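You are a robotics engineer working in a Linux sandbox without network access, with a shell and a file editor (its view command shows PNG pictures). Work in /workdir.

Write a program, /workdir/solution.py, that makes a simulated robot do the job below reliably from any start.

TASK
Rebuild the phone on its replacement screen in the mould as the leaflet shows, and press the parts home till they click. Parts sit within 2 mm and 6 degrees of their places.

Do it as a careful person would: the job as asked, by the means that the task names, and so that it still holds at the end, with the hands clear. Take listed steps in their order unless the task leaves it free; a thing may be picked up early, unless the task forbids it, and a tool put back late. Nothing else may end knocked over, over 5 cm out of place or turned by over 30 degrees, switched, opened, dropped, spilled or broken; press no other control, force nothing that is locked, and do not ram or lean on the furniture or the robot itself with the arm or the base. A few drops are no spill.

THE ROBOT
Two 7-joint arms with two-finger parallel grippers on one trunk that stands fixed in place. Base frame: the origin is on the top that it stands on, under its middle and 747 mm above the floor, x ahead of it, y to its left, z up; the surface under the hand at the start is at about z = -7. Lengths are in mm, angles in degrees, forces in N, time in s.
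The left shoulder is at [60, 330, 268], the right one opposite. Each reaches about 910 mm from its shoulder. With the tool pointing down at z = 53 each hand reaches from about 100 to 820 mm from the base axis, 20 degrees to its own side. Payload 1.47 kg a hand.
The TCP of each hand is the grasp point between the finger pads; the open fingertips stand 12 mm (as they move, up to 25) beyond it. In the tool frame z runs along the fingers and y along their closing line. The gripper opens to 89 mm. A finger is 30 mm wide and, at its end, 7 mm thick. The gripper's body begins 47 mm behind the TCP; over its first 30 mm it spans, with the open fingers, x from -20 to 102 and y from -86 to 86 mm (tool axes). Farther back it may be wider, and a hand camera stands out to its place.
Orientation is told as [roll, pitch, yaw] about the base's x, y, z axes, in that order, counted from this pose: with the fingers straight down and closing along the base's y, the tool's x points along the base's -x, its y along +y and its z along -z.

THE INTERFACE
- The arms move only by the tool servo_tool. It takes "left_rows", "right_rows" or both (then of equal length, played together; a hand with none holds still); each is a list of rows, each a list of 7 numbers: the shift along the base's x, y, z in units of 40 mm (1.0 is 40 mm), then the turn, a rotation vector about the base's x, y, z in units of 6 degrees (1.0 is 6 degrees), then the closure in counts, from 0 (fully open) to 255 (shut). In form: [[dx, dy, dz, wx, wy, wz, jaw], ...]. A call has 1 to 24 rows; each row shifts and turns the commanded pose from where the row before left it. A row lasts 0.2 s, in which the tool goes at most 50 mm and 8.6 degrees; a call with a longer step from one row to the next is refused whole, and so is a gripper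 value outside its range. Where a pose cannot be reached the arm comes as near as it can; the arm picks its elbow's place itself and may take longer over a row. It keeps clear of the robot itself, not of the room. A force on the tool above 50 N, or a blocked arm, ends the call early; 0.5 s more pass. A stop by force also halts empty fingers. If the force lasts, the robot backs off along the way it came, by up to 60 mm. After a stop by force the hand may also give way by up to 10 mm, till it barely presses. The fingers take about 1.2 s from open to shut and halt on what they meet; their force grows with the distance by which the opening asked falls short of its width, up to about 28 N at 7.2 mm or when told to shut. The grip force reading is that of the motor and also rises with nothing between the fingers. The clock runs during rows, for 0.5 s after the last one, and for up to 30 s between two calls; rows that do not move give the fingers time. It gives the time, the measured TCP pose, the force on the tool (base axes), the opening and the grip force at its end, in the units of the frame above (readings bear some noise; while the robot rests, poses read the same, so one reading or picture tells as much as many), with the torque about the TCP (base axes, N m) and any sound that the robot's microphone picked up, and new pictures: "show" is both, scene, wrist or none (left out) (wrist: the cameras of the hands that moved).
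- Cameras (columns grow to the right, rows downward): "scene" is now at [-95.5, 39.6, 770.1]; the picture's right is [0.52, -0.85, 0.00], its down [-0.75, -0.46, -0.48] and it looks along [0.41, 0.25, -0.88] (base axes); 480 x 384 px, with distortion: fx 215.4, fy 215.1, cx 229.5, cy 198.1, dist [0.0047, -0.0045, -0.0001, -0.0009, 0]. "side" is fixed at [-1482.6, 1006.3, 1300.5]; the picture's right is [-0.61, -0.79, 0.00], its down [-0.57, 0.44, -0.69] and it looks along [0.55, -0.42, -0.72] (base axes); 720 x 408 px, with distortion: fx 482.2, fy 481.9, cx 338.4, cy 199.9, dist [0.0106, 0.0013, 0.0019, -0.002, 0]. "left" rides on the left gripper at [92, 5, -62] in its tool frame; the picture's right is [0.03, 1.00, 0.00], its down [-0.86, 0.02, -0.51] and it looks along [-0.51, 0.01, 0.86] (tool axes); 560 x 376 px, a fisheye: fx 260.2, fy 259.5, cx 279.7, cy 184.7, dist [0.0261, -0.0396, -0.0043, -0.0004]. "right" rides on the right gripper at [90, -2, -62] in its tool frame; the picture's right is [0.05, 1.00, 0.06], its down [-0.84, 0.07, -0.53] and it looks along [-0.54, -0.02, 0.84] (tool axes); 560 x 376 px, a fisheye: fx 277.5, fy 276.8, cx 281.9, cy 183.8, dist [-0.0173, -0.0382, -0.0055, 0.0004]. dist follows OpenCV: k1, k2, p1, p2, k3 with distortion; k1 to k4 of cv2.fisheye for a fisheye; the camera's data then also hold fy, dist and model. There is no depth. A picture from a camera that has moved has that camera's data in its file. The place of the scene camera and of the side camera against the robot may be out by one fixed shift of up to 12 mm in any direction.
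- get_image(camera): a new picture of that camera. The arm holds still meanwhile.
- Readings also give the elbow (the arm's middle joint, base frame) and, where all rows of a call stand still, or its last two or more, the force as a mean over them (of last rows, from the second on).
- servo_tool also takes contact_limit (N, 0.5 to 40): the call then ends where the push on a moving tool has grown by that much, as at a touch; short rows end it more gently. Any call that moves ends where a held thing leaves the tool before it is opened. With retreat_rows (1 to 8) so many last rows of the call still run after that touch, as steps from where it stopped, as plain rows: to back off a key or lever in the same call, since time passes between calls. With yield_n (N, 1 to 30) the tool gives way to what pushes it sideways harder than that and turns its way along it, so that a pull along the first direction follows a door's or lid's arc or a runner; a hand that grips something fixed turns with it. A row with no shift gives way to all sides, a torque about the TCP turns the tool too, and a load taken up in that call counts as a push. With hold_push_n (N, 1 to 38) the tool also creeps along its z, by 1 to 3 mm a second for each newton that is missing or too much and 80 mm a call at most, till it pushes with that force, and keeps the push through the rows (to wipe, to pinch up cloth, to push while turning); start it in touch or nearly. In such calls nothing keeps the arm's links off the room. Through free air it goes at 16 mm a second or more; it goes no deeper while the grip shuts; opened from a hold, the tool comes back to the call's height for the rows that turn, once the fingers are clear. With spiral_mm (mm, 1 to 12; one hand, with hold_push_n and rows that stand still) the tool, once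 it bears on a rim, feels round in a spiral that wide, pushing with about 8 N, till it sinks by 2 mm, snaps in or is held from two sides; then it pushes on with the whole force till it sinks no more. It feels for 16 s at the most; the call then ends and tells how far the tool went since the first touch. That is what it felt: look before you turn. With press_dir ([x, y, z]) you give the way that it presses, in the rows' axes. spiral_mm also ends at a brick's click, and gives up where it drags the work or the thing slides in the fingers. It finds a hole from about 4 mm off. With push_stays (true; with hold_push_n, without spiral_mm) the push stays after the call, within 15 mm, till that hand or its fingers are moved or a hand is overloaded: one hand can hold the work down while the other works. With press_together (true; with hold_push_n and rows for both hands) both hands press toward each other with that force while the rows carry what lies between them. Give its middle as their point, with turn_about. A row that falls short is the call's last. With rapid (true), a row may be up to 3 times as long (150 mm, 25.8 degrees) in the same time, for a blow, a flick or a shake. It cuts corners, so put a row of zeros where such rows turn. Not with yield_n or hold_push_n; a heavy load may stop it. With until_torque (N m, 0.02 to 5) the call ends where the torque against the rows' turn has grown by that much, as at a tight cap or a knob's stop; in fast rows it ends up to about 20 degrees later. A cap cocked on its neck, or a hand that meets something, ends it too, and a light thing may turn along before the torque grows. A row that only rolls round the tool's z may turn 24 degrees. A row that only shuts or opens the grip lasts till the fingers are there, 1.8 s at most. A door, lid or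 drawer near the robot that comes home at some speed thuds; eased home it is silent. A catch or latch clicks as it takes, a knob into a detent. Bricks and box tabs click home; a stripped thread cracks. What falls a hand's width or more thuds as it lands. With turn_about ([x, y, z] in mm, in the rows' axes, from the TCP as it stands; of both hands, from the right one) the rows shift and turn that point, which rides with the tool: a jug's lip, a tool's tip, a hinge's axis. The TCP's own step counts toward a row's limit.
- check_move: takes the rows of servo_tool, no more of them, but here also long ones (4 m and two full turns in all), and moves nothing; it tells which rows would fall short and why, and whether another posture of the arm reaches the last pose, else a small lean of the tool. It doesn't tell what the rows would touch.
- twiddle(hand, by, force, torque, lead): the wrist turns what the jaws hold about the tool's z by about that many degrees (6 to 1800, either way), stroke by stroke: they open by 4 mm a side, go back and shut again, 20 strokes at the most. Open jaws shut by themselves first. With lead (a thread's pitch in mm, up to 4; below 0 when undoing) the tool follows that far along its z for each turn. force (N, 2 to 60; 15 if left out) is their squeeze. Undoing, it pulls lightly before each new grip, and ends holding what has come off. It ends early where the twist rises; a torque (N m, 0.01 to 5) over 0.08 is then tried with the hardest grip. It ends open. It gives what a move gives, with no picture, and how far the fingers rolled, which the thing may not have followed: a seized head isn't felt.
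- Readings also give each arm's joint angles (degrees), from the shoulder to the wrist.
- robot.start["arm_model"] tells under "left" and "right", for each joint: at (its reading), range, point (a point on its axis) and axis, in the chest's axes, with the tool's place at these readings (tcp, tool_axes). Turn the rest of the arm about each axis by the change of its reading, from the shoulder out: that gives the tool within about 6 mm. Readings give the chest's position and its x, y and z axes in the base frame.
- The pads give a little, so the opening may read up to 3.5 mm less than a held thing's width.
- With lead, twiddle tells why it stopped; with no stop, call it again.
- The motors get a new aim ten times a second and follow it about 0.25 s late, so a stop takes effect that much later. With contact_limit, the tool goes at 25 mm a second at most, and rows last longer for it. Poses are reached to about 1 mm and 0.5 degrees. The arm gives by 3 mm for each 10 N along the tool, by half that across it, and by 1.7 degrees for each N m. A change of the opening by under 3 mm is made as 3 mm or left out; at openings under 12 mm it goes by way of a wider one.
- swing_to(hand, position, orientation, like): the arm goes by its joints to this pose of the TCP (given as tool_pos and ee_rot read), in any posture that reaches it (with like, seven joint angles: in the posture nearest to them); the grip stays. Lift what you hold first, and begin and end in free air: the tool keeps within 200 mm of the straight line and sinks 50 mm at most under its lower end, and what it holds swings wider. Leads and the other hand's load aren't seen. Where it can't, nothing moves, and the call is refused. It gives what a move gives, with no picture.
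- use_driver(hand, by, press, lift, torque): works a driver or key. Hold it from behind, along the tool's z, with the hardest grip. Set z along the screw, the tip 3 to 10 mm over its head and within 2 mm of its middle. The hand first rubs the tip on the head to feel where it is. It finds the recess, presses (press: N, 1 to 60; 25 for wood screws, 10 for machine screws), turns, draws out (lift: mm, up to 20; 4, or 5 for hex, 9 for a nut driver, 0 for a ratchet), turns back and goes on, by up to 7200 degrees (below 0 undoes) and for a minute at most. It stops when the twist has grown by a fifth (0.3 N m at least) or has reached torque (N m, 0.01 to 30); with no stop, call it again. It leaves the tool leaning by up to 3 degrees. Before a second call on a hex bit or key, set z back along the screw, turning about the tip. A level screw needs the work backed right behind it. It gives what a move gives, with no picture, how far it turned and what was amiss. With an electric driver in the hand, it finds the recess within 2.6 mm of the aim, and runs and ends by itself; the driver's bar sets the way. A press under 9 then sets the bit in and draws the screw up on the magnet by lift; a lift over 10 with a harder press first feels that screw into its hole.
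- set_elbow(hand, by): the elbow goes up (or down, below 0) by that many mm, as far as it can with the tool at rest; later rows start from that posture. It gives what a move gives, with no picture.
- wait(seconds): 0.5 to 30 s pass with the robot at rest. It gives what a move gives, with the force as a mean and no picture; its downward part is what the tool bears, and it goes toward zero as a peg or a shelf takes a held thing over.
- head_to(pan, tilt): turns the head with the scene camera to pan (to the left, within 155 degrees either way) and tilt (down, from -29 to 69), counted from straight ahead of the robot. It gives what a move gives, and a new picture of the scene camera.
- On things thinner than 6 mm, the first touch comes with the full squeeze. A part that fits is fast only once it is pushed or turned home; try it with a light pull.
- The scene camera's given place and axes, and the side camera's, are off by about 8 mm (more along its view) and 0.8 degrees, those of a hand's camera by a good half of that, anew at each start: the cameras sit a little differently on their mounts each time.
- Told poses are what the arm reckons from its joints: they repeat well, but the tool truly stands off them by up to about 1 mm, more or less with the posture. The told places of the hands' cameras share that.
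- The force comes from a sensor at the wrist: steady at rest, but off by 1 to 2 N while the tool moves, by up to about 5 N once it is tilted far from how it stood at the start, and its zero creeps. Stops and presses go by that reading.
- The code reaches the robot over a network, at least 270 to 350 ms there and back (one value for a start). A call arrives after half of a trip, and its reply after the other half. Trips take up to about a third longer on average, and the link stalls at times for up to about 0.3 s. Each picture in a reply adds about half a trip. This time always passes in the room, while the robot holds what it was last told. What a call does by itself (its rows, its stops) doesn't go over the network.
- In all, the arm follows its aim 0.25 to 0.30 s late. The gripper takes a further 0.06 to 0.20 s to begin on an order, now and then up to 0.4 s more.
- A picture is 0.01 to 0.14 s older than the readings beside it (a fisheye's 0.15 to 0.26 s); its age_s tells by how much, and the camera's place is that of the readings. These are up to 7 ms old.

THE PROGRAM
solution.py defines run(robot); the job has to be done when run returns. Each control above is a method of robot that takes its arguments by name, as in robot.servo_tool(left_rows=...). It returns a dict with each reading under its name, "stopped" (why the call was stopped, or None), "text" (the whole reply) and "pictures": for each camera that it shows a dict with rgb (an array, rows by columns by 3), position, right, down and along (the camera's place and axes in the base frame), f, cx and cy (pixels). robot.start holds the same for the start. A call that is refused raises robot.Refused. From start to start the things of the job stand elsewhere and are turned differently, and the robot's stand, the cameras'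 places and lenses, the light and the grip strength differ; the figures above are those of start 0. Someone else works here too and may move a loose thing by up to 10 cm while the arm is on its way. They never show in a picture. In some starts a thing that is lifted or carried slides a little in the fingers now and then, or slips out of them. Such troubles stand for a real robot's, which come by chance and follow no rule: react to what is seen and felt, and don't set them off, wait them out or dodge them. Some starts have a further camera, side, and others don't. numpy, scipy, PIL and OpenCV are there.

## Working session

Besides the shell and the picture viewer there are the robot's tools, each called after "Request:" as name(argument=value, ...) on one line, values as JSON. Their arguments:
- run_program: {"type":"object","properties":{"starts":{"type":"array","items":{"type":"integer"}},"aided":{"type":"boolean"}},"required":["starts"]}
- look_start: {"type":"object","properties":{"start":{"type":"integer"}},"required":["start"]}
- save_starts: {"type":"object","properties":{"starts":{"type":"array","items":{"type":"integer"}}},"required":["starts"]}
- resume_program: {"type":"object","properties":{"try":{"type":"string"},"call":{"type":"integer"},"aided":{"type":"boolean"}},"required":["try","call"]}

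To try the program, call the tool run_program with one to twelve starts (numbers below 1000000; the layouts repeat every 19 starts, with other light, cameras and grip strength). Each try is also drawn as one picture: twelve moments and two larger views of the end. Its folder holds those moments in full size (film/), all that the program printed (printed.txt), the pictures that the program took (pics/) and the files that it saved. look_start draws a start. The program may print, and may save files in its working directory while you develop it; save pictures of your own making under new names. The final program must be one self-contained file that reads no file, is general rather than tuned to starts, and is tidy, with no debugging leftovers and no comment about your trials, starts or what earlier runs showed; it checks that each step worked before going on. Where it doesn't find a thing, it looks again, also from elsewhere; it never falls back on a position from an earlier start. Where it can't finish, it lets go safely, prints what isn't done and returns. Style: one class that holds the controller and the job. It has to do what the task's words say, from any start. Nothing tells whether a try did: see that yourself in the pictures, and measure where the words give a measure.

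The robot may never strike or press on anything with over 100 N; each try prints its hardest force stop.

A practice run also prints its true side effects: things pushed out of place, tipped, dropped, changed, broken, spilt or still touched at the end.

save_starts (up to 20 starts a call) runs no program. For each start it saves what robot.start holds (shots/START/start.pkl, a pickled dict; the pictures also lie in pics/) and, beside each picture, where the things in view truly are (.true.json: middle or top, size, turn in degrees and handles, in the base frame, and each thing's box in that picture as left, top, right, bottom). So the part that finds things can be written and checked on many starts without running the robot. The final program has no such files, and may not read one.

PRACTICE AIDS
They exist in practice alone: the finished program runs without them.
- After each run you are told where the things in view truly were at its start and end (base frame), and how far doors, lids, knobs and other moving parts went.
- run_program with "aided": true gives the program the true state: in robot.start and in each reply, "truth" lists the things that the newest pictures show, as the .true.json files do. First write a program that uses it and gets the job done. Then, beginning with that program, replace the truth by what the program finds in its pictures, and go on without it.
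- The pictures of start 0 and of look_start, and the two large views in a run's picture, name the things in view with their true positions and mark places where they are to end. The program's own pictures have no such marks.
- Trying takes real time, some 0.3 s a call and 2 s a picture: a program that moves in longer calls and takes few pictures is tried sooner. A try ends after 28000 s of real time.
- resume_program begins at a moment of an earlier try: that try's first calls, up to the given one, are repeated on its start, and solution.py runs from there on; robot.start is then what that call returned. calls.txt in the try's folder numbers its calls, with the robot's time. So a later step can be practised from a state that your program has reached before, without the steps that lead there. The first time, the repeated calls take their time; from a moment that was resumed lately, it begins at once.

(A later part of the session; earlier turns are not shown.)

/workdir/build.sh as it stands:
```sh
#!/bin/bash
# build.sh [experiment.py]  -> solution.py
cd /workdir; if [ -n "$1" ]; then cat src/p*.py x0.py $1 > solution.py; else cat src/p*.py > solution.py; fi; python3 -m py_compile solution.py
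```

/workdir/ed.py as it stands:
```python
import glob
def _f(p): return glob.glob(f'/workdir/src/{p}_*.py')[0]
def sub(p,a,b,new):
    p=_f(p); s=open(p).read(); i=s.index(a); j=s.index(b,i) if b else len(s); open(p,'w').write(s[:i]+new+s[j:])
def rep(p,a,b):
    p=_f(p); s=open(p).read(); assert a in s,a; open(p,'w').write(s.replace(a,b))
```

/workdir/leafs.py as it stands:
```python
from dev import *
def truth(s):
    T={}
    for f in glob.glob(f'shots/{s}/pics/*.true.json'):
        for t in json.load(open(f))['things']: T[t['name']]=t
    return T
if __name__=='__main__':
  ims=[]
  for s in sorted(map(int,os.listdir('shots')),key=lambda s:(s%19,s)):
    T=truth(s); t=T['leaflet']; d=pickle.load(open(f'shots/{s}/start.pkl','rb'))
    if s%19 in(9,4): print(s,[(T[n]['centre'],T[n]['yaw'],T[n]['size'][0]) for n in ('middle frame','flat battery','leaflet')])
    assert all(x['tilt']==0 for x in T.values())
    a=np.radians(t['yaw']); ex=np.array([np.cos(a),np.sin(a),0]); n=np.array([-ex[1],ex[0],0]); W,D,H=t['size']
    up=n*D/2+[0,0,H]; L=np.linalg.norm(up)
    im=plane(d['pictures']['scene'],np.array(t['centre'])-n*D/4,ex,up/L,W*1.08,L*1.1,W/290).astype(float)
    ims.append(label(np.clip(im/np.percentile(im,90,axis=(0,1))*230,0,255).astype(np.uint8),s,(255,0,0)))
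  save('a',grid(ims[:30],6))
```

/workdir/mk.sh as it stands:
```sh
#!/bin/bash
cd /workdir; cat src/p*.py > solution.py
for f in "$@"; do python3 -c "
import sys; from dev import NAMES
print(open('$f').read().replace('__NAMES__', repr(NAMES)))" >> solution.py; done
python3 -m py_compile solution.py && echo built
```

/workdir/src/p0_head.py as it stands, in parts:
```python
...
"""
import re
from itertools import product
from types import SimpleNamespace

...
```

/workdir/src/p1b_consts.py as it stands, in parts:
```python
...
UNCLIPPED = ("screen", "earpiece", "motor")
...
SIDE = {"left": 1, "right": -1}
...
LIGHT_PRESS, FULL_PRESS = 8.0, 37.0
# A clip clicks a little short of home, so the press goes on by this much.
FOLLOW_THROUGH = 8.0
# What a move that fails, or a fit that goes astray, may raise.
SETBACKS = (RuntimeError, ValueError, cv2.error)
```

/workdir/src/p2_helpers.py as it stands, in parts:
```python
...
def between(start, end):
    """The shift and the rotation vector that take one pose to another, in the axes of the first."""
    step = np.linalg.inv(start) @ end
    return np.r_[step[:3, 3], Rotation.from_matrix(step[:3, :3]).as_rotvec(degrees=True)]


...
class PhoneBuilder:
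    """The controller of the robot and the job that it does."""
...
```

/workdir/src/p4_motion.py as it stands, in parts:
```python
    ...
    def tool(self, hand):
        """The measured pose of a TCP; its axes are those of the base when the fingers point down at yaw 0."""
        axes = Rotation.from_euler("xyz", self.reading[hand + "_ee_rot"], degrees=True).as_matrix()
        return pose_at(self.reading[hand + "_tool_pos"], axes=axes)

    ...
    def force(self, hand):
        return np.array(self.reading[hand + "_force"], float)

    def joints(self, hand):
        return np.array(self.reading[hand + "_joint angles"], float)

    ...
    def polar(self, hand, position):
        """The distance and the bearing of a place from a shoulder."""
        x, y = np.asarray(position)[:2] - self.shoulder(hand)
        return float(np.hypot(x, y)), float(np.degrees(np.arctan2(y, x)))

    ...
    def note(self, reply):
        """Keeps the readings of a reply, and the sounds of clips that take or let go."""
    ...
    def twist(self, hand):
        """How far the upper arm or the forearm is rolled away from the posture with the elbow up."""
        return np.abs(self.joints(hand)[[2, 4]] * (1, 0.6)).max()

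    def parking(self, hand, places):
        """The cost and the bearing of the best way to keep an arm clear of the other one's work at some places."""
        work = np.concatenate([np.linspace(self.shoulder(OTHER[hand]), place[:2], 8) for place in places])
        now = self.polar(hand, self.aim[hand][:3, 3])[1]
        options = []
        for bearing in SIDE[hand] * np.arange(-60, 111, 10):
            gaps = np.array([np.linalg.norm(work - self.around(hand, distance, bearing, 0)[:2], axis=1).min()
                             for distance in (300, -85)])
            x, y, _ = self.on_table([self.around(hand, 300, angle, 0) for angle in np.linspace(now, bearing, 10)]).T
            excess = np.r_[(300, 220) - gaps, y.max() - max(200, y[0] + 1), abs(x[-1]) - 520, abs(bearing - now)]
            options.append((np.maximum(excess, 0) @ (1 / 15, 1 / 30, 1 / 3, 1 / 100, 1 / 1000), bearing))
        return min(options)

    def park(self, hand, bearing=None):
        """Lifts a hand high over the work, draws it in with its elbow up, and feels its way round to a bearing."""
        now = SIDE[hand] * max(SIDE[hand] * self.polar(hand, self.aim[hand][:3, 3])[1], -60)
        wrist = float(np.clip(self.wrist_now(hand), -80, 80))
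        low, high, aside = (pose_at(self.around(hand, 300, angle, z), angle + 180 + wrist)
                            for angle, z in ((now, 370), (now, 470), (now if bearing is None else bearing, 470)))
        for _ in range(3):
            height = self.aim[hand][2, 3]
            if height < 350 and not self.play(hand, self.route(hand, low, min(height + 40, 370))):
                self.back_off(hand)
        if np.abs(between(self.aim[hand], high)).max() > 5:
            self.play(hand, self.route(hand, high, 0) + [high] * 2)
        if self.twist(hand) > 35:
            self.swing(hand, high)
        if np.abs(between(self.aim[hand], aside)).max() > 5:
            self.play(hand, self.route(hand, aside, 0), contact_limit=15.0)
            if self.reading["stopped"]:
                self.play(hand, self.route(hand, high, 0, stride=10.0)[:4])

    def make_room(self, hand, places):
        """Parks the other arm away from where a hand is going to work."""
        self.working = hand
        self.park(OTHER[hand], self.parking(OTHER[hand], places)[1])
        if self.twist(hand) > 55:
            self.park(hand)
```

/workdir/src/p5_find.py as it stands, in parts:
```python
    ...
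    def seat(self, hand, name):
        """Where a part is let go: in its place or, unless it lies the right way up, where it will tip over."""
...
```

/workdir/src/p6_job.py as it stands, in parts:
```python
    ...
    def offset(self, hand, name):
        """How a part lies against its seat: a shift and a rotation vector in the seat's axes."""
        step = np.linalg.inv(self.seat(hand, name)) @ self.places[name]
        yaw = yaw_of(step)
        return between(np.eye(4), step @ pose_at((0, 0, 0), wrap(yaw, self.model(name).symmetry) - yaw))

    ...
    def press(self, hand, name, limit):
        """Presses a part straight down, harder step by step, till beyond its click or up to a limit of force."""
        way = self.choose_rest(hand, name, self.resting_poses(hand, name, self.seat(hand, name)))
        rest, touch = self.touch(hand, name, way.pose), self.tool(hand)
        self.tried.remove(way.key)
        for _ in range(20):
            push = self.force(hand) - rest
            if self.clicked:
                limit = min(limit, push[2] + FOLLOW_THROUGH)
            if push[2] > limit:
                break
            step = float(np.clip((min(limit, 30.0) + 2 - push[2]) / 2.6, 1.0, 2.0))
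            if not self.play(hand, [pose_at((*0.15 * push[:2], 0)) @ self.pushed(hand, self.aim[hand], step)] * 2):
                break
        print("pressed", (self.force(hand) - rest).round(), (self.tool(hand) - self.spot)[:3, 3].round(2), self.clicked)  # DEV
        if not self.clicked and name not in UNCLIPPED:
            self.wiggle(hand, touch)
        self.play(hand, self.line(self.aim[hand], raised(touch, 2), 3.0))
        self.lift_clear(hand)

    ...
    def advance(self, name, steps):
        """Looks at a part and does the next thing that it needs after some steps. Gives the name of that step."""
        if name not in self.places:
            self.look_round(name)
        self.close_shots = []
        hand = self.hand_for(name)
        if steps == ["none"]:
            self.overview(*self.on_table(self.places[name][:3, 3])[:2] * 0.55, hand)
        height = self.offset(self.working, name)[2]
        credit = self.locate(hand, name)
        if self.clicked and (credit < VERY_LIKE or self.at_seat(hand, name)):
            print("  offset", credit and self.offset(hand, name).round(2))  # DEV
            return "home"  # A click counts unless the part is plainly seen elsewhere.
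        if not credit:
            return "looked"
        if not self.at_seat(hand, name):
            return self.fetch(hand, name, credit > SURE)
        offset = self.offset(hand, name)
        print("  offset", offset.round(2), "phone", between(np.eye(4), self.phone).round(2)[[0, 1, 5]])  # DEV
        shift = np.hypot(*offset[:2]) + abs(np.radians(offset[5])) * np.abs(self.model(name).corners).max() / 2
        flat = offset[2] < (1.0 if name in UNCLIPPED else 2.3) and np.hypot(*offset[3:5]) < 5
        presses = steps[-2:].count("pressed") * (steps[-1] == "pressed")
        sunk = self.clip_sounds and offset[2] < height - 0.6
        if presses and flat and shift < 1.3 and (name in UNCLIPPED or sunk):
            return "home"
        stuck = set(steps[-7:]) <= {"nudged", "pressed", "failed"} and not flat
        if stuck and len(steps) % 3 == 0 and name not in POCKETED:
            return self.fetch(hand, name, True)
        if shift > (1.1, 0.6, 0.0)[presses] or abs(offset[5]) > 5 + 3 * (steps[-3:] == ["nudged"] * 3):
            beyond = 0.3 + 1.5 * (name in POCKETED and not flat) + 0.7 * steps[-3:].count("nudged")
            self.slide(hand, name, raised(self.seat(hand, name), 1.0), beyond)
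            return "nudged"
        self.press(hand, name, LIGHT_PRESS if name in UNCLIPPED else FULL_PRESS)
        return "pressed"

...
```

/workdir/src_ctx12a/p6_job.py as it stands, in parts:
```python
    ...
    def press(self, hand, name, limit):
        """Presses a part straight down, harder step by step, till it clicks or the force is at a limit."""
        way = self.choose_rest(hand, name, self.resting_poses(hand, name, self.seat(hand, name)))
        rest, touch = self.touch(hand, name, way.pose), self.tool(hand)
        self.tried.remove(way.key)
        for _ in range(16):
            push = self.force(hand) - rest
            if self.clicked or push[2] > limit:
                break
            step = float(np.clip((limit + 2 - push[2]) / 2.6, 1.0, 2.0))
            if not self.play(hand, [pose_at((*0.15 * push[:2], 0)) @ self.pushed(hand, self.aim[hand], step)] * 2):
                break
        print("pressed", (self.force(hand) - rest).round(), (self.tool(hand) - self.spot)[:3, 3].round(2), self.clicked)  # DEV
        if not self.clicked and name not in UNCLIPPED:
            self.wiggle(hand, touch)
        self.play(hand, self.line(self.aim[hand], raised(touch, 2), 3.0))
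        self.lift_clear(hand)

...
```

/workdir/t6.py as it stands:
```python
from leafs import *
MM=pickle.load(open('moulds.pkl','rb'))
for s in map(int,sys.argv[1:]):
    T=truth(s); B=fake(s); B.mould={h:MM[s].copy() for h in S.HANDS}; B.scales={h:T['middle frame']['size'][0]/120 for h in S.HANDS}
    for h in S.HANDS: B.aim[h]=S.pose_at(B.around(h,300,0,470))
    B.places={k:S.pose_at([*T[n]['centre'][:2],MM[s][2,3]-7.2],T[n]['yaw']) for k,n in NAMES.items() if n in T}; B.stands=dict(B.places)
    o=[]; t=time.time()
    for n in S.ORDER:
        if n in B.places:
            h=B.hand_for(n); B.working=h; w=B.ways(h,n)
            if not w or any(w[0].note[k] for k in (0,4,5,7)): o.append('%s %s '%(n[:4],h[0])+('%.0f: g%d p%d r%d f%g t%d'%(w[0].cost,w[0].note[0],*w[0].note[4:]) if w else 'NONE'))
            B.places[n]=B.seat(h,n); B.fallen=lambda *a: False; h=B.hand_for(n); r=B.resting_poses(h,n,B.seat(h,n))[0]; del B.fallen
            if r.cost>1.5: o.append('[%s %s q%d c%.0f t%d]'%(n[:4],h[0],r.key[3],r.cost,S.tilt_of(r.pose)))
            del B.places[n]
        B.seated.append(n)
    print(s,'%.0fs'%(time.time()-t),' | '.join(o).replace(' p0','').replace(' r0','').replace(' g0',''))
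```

```bash
cd /workdir && tail -6 runs/059_start1029/calls.txt; ls runs/059_start1029/film | tail -6; grep -n "leant on" runs/041_start22/log.txt | head -3 | cut -c1-150
```

```text
505 1346.2 s servo_tool
506 1352.1 s servo_tool
507 1353.3 s servo_tool
508 1357.8 s servo_tool
509 1359.7 s servo_tool
510 1364.0 s swing_to
06_446s.png
07_615s.png
08_802s.png
09_992s.png
10_1164s.png
11_1364s.png
17:     | 413.7 the right forearm leant on something, up to 44 N
21:     | 416.1 the right forearm leant on something, up to 88 N
31:     | 432.3 the right forearm leant on something, up to 44 N
```

View /workdir/runs/059_start1029/film.png

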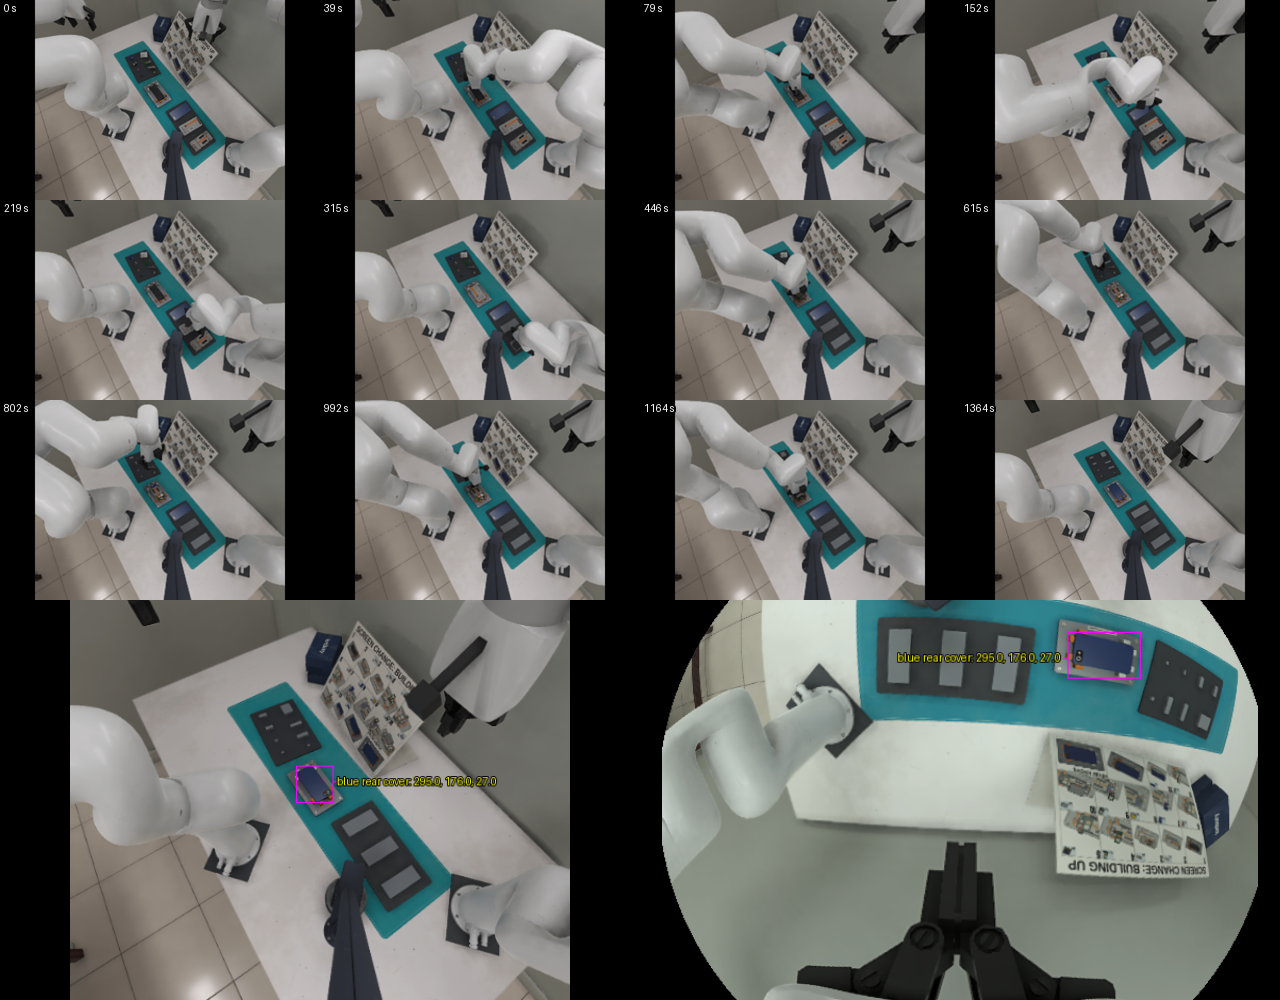

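```bash
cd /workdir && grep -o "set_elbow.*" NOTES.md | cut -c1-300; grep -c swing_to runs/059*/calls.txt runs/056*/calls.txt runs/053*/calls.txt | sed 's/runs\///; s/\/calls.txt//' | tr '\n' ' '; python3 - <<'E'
from ed import *
rep('p1b','''# A clip clicks a little short of home, so the press goes on by this much.
FOLLOW_THROUGH = 8.0
''','')
rep('p6','''        """Presses a part straight down, harder step by step, till beyond its click or up to a limit of force."""''',
'''        """Presses a part straight down, harder step by step, till it clicks or the force is at a limit.

        A part that has popped out of its clip before is pressed on a little beyond the click.
        """
        sounds = len(self.clip_sounds)''')
rep('p6','''            if self.clicked:
                limit = min(limit, push[2] + FOLLOW_THROUGH)
            if push[2] > limit:
''','''            if len(self.clip_sounds) > sounds:
                limit = min(limit, push[2] + LIGHT_PRESS * bool(sounds))
            if push[2] >= limit:
''')
rep('p6','''        if not self.clicked and name not in UNCLIPPED:
''','''        if len(self.clip_sounds) == sounds and name not in UNCLIPPED:
''')
rep('p6','''        height = self.offset(self.working, name)[2]
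''','')
rep('p6','''        sunk = self.clip_sounds and offset[2] < height - 0.6
        if presses and flat and shift < 1.3 and (name in UNCLIPPED or sunk):
''','''        slack = 0.5 * (flat and steps.count("nudged") >= 3)  # A flat part that will not budge is held by its seat.
        if presses and name in UNCLIPPED and flat and shift < 1.3 + slack:
''')
rep('p6','''        if shift > (1.1, 0.6, 0.0)[presses] or''','''        if shift > (1.1 + slack, 0.6, 0.0)[presses] or''')
E
cat > e_elb.py <<'E'
def run(robot):
    np.set_printoptions(suppress=True, linewidth=200, legacy="1.25")
    B = PhoneBuilder(robot); h = "right"; B.jaw[h] = 255
    def show(tag): print(tag, B.tool(h)[:3, 3].round(), np.round(B.reading[h + "_elbow"]), B.joints(h).round())
    play = B.play
    def slow(hand, poses, show_=None, **k):
        for i in range(0, len(poses), 3):
            if not play(hand, poses[i:i + 3], **k): return False
            show("row")
        return True
    B.play = slow
    show("start")
    if MODE: B.note(robot.set_elbow(hand=h, by=200)); show("elbow")
    B.park(h); show("end")
    raise SystemExit("experiment")
MODE = 0
E
./mk.sh e_elb.py
```

```text
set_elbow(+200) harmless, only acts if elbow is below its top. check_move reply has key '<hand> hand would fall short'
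059_start1020:4 059_start1025:1 059_start1029:4 059_start1032:2 059_start1034:2 059_start2003:2 059_start2008:4 059_start2022:1 056_start1030:1 056_start2003:2 056_start2006:0 056_start2008:4 056_start2022:3 056_start2044:0 056_start2079:0 056_start2098:0 053_start1018:0 053_start1020:2 053_start1029:3 053_start1030:3 053_start1031:9 053_start1033:2 053_start1034:4 053_start1036:1 built
```

Request:
resume_program(try="059_start1029", call=507, aided=true)

```text
start 1029: the program crashed; ended at 1367 s after 7 calls; force stops 1, the hardest at 50 N; side effects: none; picture: runs/060_start1029/film.png
truly, at the start (base frame, mm): replacement screen middle [144.0, -64.0, 12.0], turned 135.0 degrees; small earpiece middle [428.0, 350.0, 13.0], turned -137.0 degrees; coin motor middle [439.0, 237.0, 13.0], turned 48.0 degrees; middle frame middle [81.0, -135.0, 13.0], turned 140.0 degrees; green main board middle [503.0, 304.0, 13.0], turned -148.0 degrees; square camera middle [388.0, 313.0, 14.0], turned 47.0 degrees; blue socket board middle [517.0, 433.0, 13.0], turned 41.0 degrees; black loudspeaker middle [471.0, 389.0, 13.0], turned 65.0 degrees; flat battery middle [571.0, 358.0, 14.0], turned 21.0 degrees; steel shield middle [470.0, 269.0, 13.0], turned -161.0 degrees; blue rear cover middle [213.0, 10.0, 10.0], turned 140.0 degrees; leaflet middle [582.0, 71.0, 122.0], turned -137.0 degrees; component rest middle [483.0, 340.0, 4.0], turned -137.0 degrees
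truly, at the end (base frame, mm): replacement screen middle [295.0, 176.0, 20.0], turned -130.0 degrees; middle frame middle [295.0, 176.0, 23.0], turned -131.0 degrees; green main board middle [268.0, 144.0, 24.0], turned -130.0 degrees; square camera middle [274.0, 125.0, 25.0], turned 141.0 degrees; blue socket board middle [331.0, 209.0, 24.0], turned -129.0 degrees; black loudspeaker middle [331.0, 209.0, 27.0], turned -130.0 degrees; flat battery middle [299.0, 181.0, 25.0], turned -130.0 degrees; steel shield middle [272.0, 149.0, 26.0], turned -130.0 degrees; blue rear cover middle [295.0, 176.0, 27.0], turned -131.0 degrees
start [323. 156.  80.] [ 296. -253.  432.] [  7.  52.  69. 104. -54.  65. -50.]
row [324. 156. 120.] [ 287. -260.  448.] [  5.  49.  72. 103. -51.  68. -52.]
row [285.  80. 203.] [ 248. -341.  499.] [-20.  39.  95. 117. -41.  72. -52.]
row [248.   4. 287.] [ 226. -420.  498.] [-42.  44. 123. 123. -36.  85. -49.]
     | 1359.7 the right forearm leant on something, up to 9 N
row [210. -71. 370.] [ 215. -470.  480.] [-51.  52. 142. 122. -30. 102. -44.]
row [209. -72. 470.] [ 197. -431.  512.] [-47.  43. 144. 100. -26. 115. -46.]
row [209. -72. 469.] [ 197. -431.  512.] [-47.  43. 144. 100. -26. 114. -46.]
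end [210. -70. 470.] [  23. -408.  553.] [ 63. -27.  -2. 102.  -1. 105. -79.]
experiment
```

```bash
cd /workdir && sed -i 's/^MODE = 0/MODE = 1/' e_elb.py && ./mk.sh e_elb.py
```

```text
built
```

Request:
resume_program(try="059_start1029", call=507, aided=true)

```text
start 1029: the program crashed; ended at 1364 s after 7 calls; force stops 0; side effects: none; picture: runs/061_start1029/film.png
truly, at the start (base frame, mm): replacement screen middle [144.0, -64.0, 12.0], turned 135.0 degrees; small earpiece middle [428.0, 350.0, 13.0], turned -137.0 degrees; coin motor middle [439.0, 237.0, 13.0], turned 48.0 degrees; middle frame middle [81.0, -135.0, 13.0], turned 140.0 degrees; green main board middle [503.0, 304.0, 13.0], turned -148.0 degrees; square camera middle [388.0, 313.0, 14.0], turned 47.0 degrees; blue socket board middle [517.0, 433.0, 13.0], turned 41.0 degrees; black loudspeaker middle [471.0, 389.0, 13.0], turned 65.0 degrees; flat battery middle [571.0, 358.0, 14.0], turned 21.0 degrees; steel shield middle [470.0, 269.0, 13.0], turned -161.0 degrees; blue rear cover middle [213.0, 10.0, 10.0], turned 140.0 degrees; leaflet middle [582.0, 71.0, 122.0], turned -137.0 degrees; component rest middle [483.0, 340.0, 4.0], turned -137.0 degrees
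truly, at the end (base frame, mm): blue rear cover middle [295.0, 176.0, 27.0], turned -131.0 degrees
start [323. 156.  80.] [ 296. -253.  432.] [  7.  52.  69. 104. -54.  65. -50.]
     | 1355.4 right hand out of reach, approached as far as the arm can: row 1
elbow [323. 156.  80.] [ 164. -186.  507.] [ 50.  27.  12. 108.  -7.  46. -79.]
row [324. 156. 120.] [ 156. -199.  518.] [ 50.  23.  13. 106.  -6.  52. -79.]
row [285.  80. 202.] [  89. -280.  560.] [ 46.   1.  15. 120.  -1.  59. -82.]
row [248.   4. 287.] [  18. -355.  562.] [ 46. -19.  13. 126.   5.  73. -85.]
row [210. -71. 370.] [ -30. -415.  539.] [ 47. -35.   9. 124.   5.  90. -86.]
row [210. -71. 469.] [  -7. -389.  552.] [ 46. -28.   8. 102.   4. 105. -85.]
row [210. -71. 470.] [  -7. -390.  552.] [ 46. -28.   8. 102.   4. 105. -85.]
end [210. -71. 470.] [  -7. -390.  552.] [ 46. -28.   8. 102.   4. 105. -85.]
experiment
```

```bash
cd /workdir && python3 - <<'E'
from ed import *
rep('p0','''import re
''','''import re
from contextlib import suppress
''')
rep('p4','''    def parking(self, hand, places):
''','''    def raise_elbow(self, hand):
        """Brings an elbow that has drifted aside back up, so that it does not swing out into the room."""
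        if self.twist(hand) > 25:
            with suppress(self.robot.Refused):
                self.note(self.robot.set_elbow(hand=hand, by=200))
                print("   elbow", hand, round(self.twist(hand)), between(self.aim[hand], self.tool(hand)).round(1))  # DEV

    def parking(self, hand, places):
''')
rep('p4','''        now = SIDE[hand] * max(SIDE[hand] * self.polar(hand, self.aim[hand][:3, 3])[1], -60)
''','''        self.raise_elbow(hand)
        now = SIDE[hand] * max(SIDE[hand] * self.polar(hand, self.aim[hand][:3, 3])[1], -60)
''')
rep('p4','''        if self.twist(hand) > 55:
''','''        self.raise_elbow(hand)
        if self.twist(hand) > 55:
''')
E
./build.sh && python3 smoke.py | cut -c1-60 && python3 t6.py 3 2>&1 | tail -5
```

```text
053_start1034 main board 0 -> laid in | locate main board le
053_start1034 camera 1 -> pressed | locate camera right {0: 
053_start1034 camera 3 -> pressed | locate camera right {0: 
053_start1031 camera 1 -> nudged | locate camera right {0: n
053_start1034 camera 8 -> looked | locate camera right {0: n
053_start1030 motor 0 -> the fingers missed the motor | loca
053_start1030 motor 2 -> laid in | locate motor right 180 {0
053_start1031 motor 0 -> looked | locate motor left {0: np.f
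053_start1031 motor 0 -> laid in | locate motor left 180 {0:
3 11s fram l 1: g2 f0 t0
```

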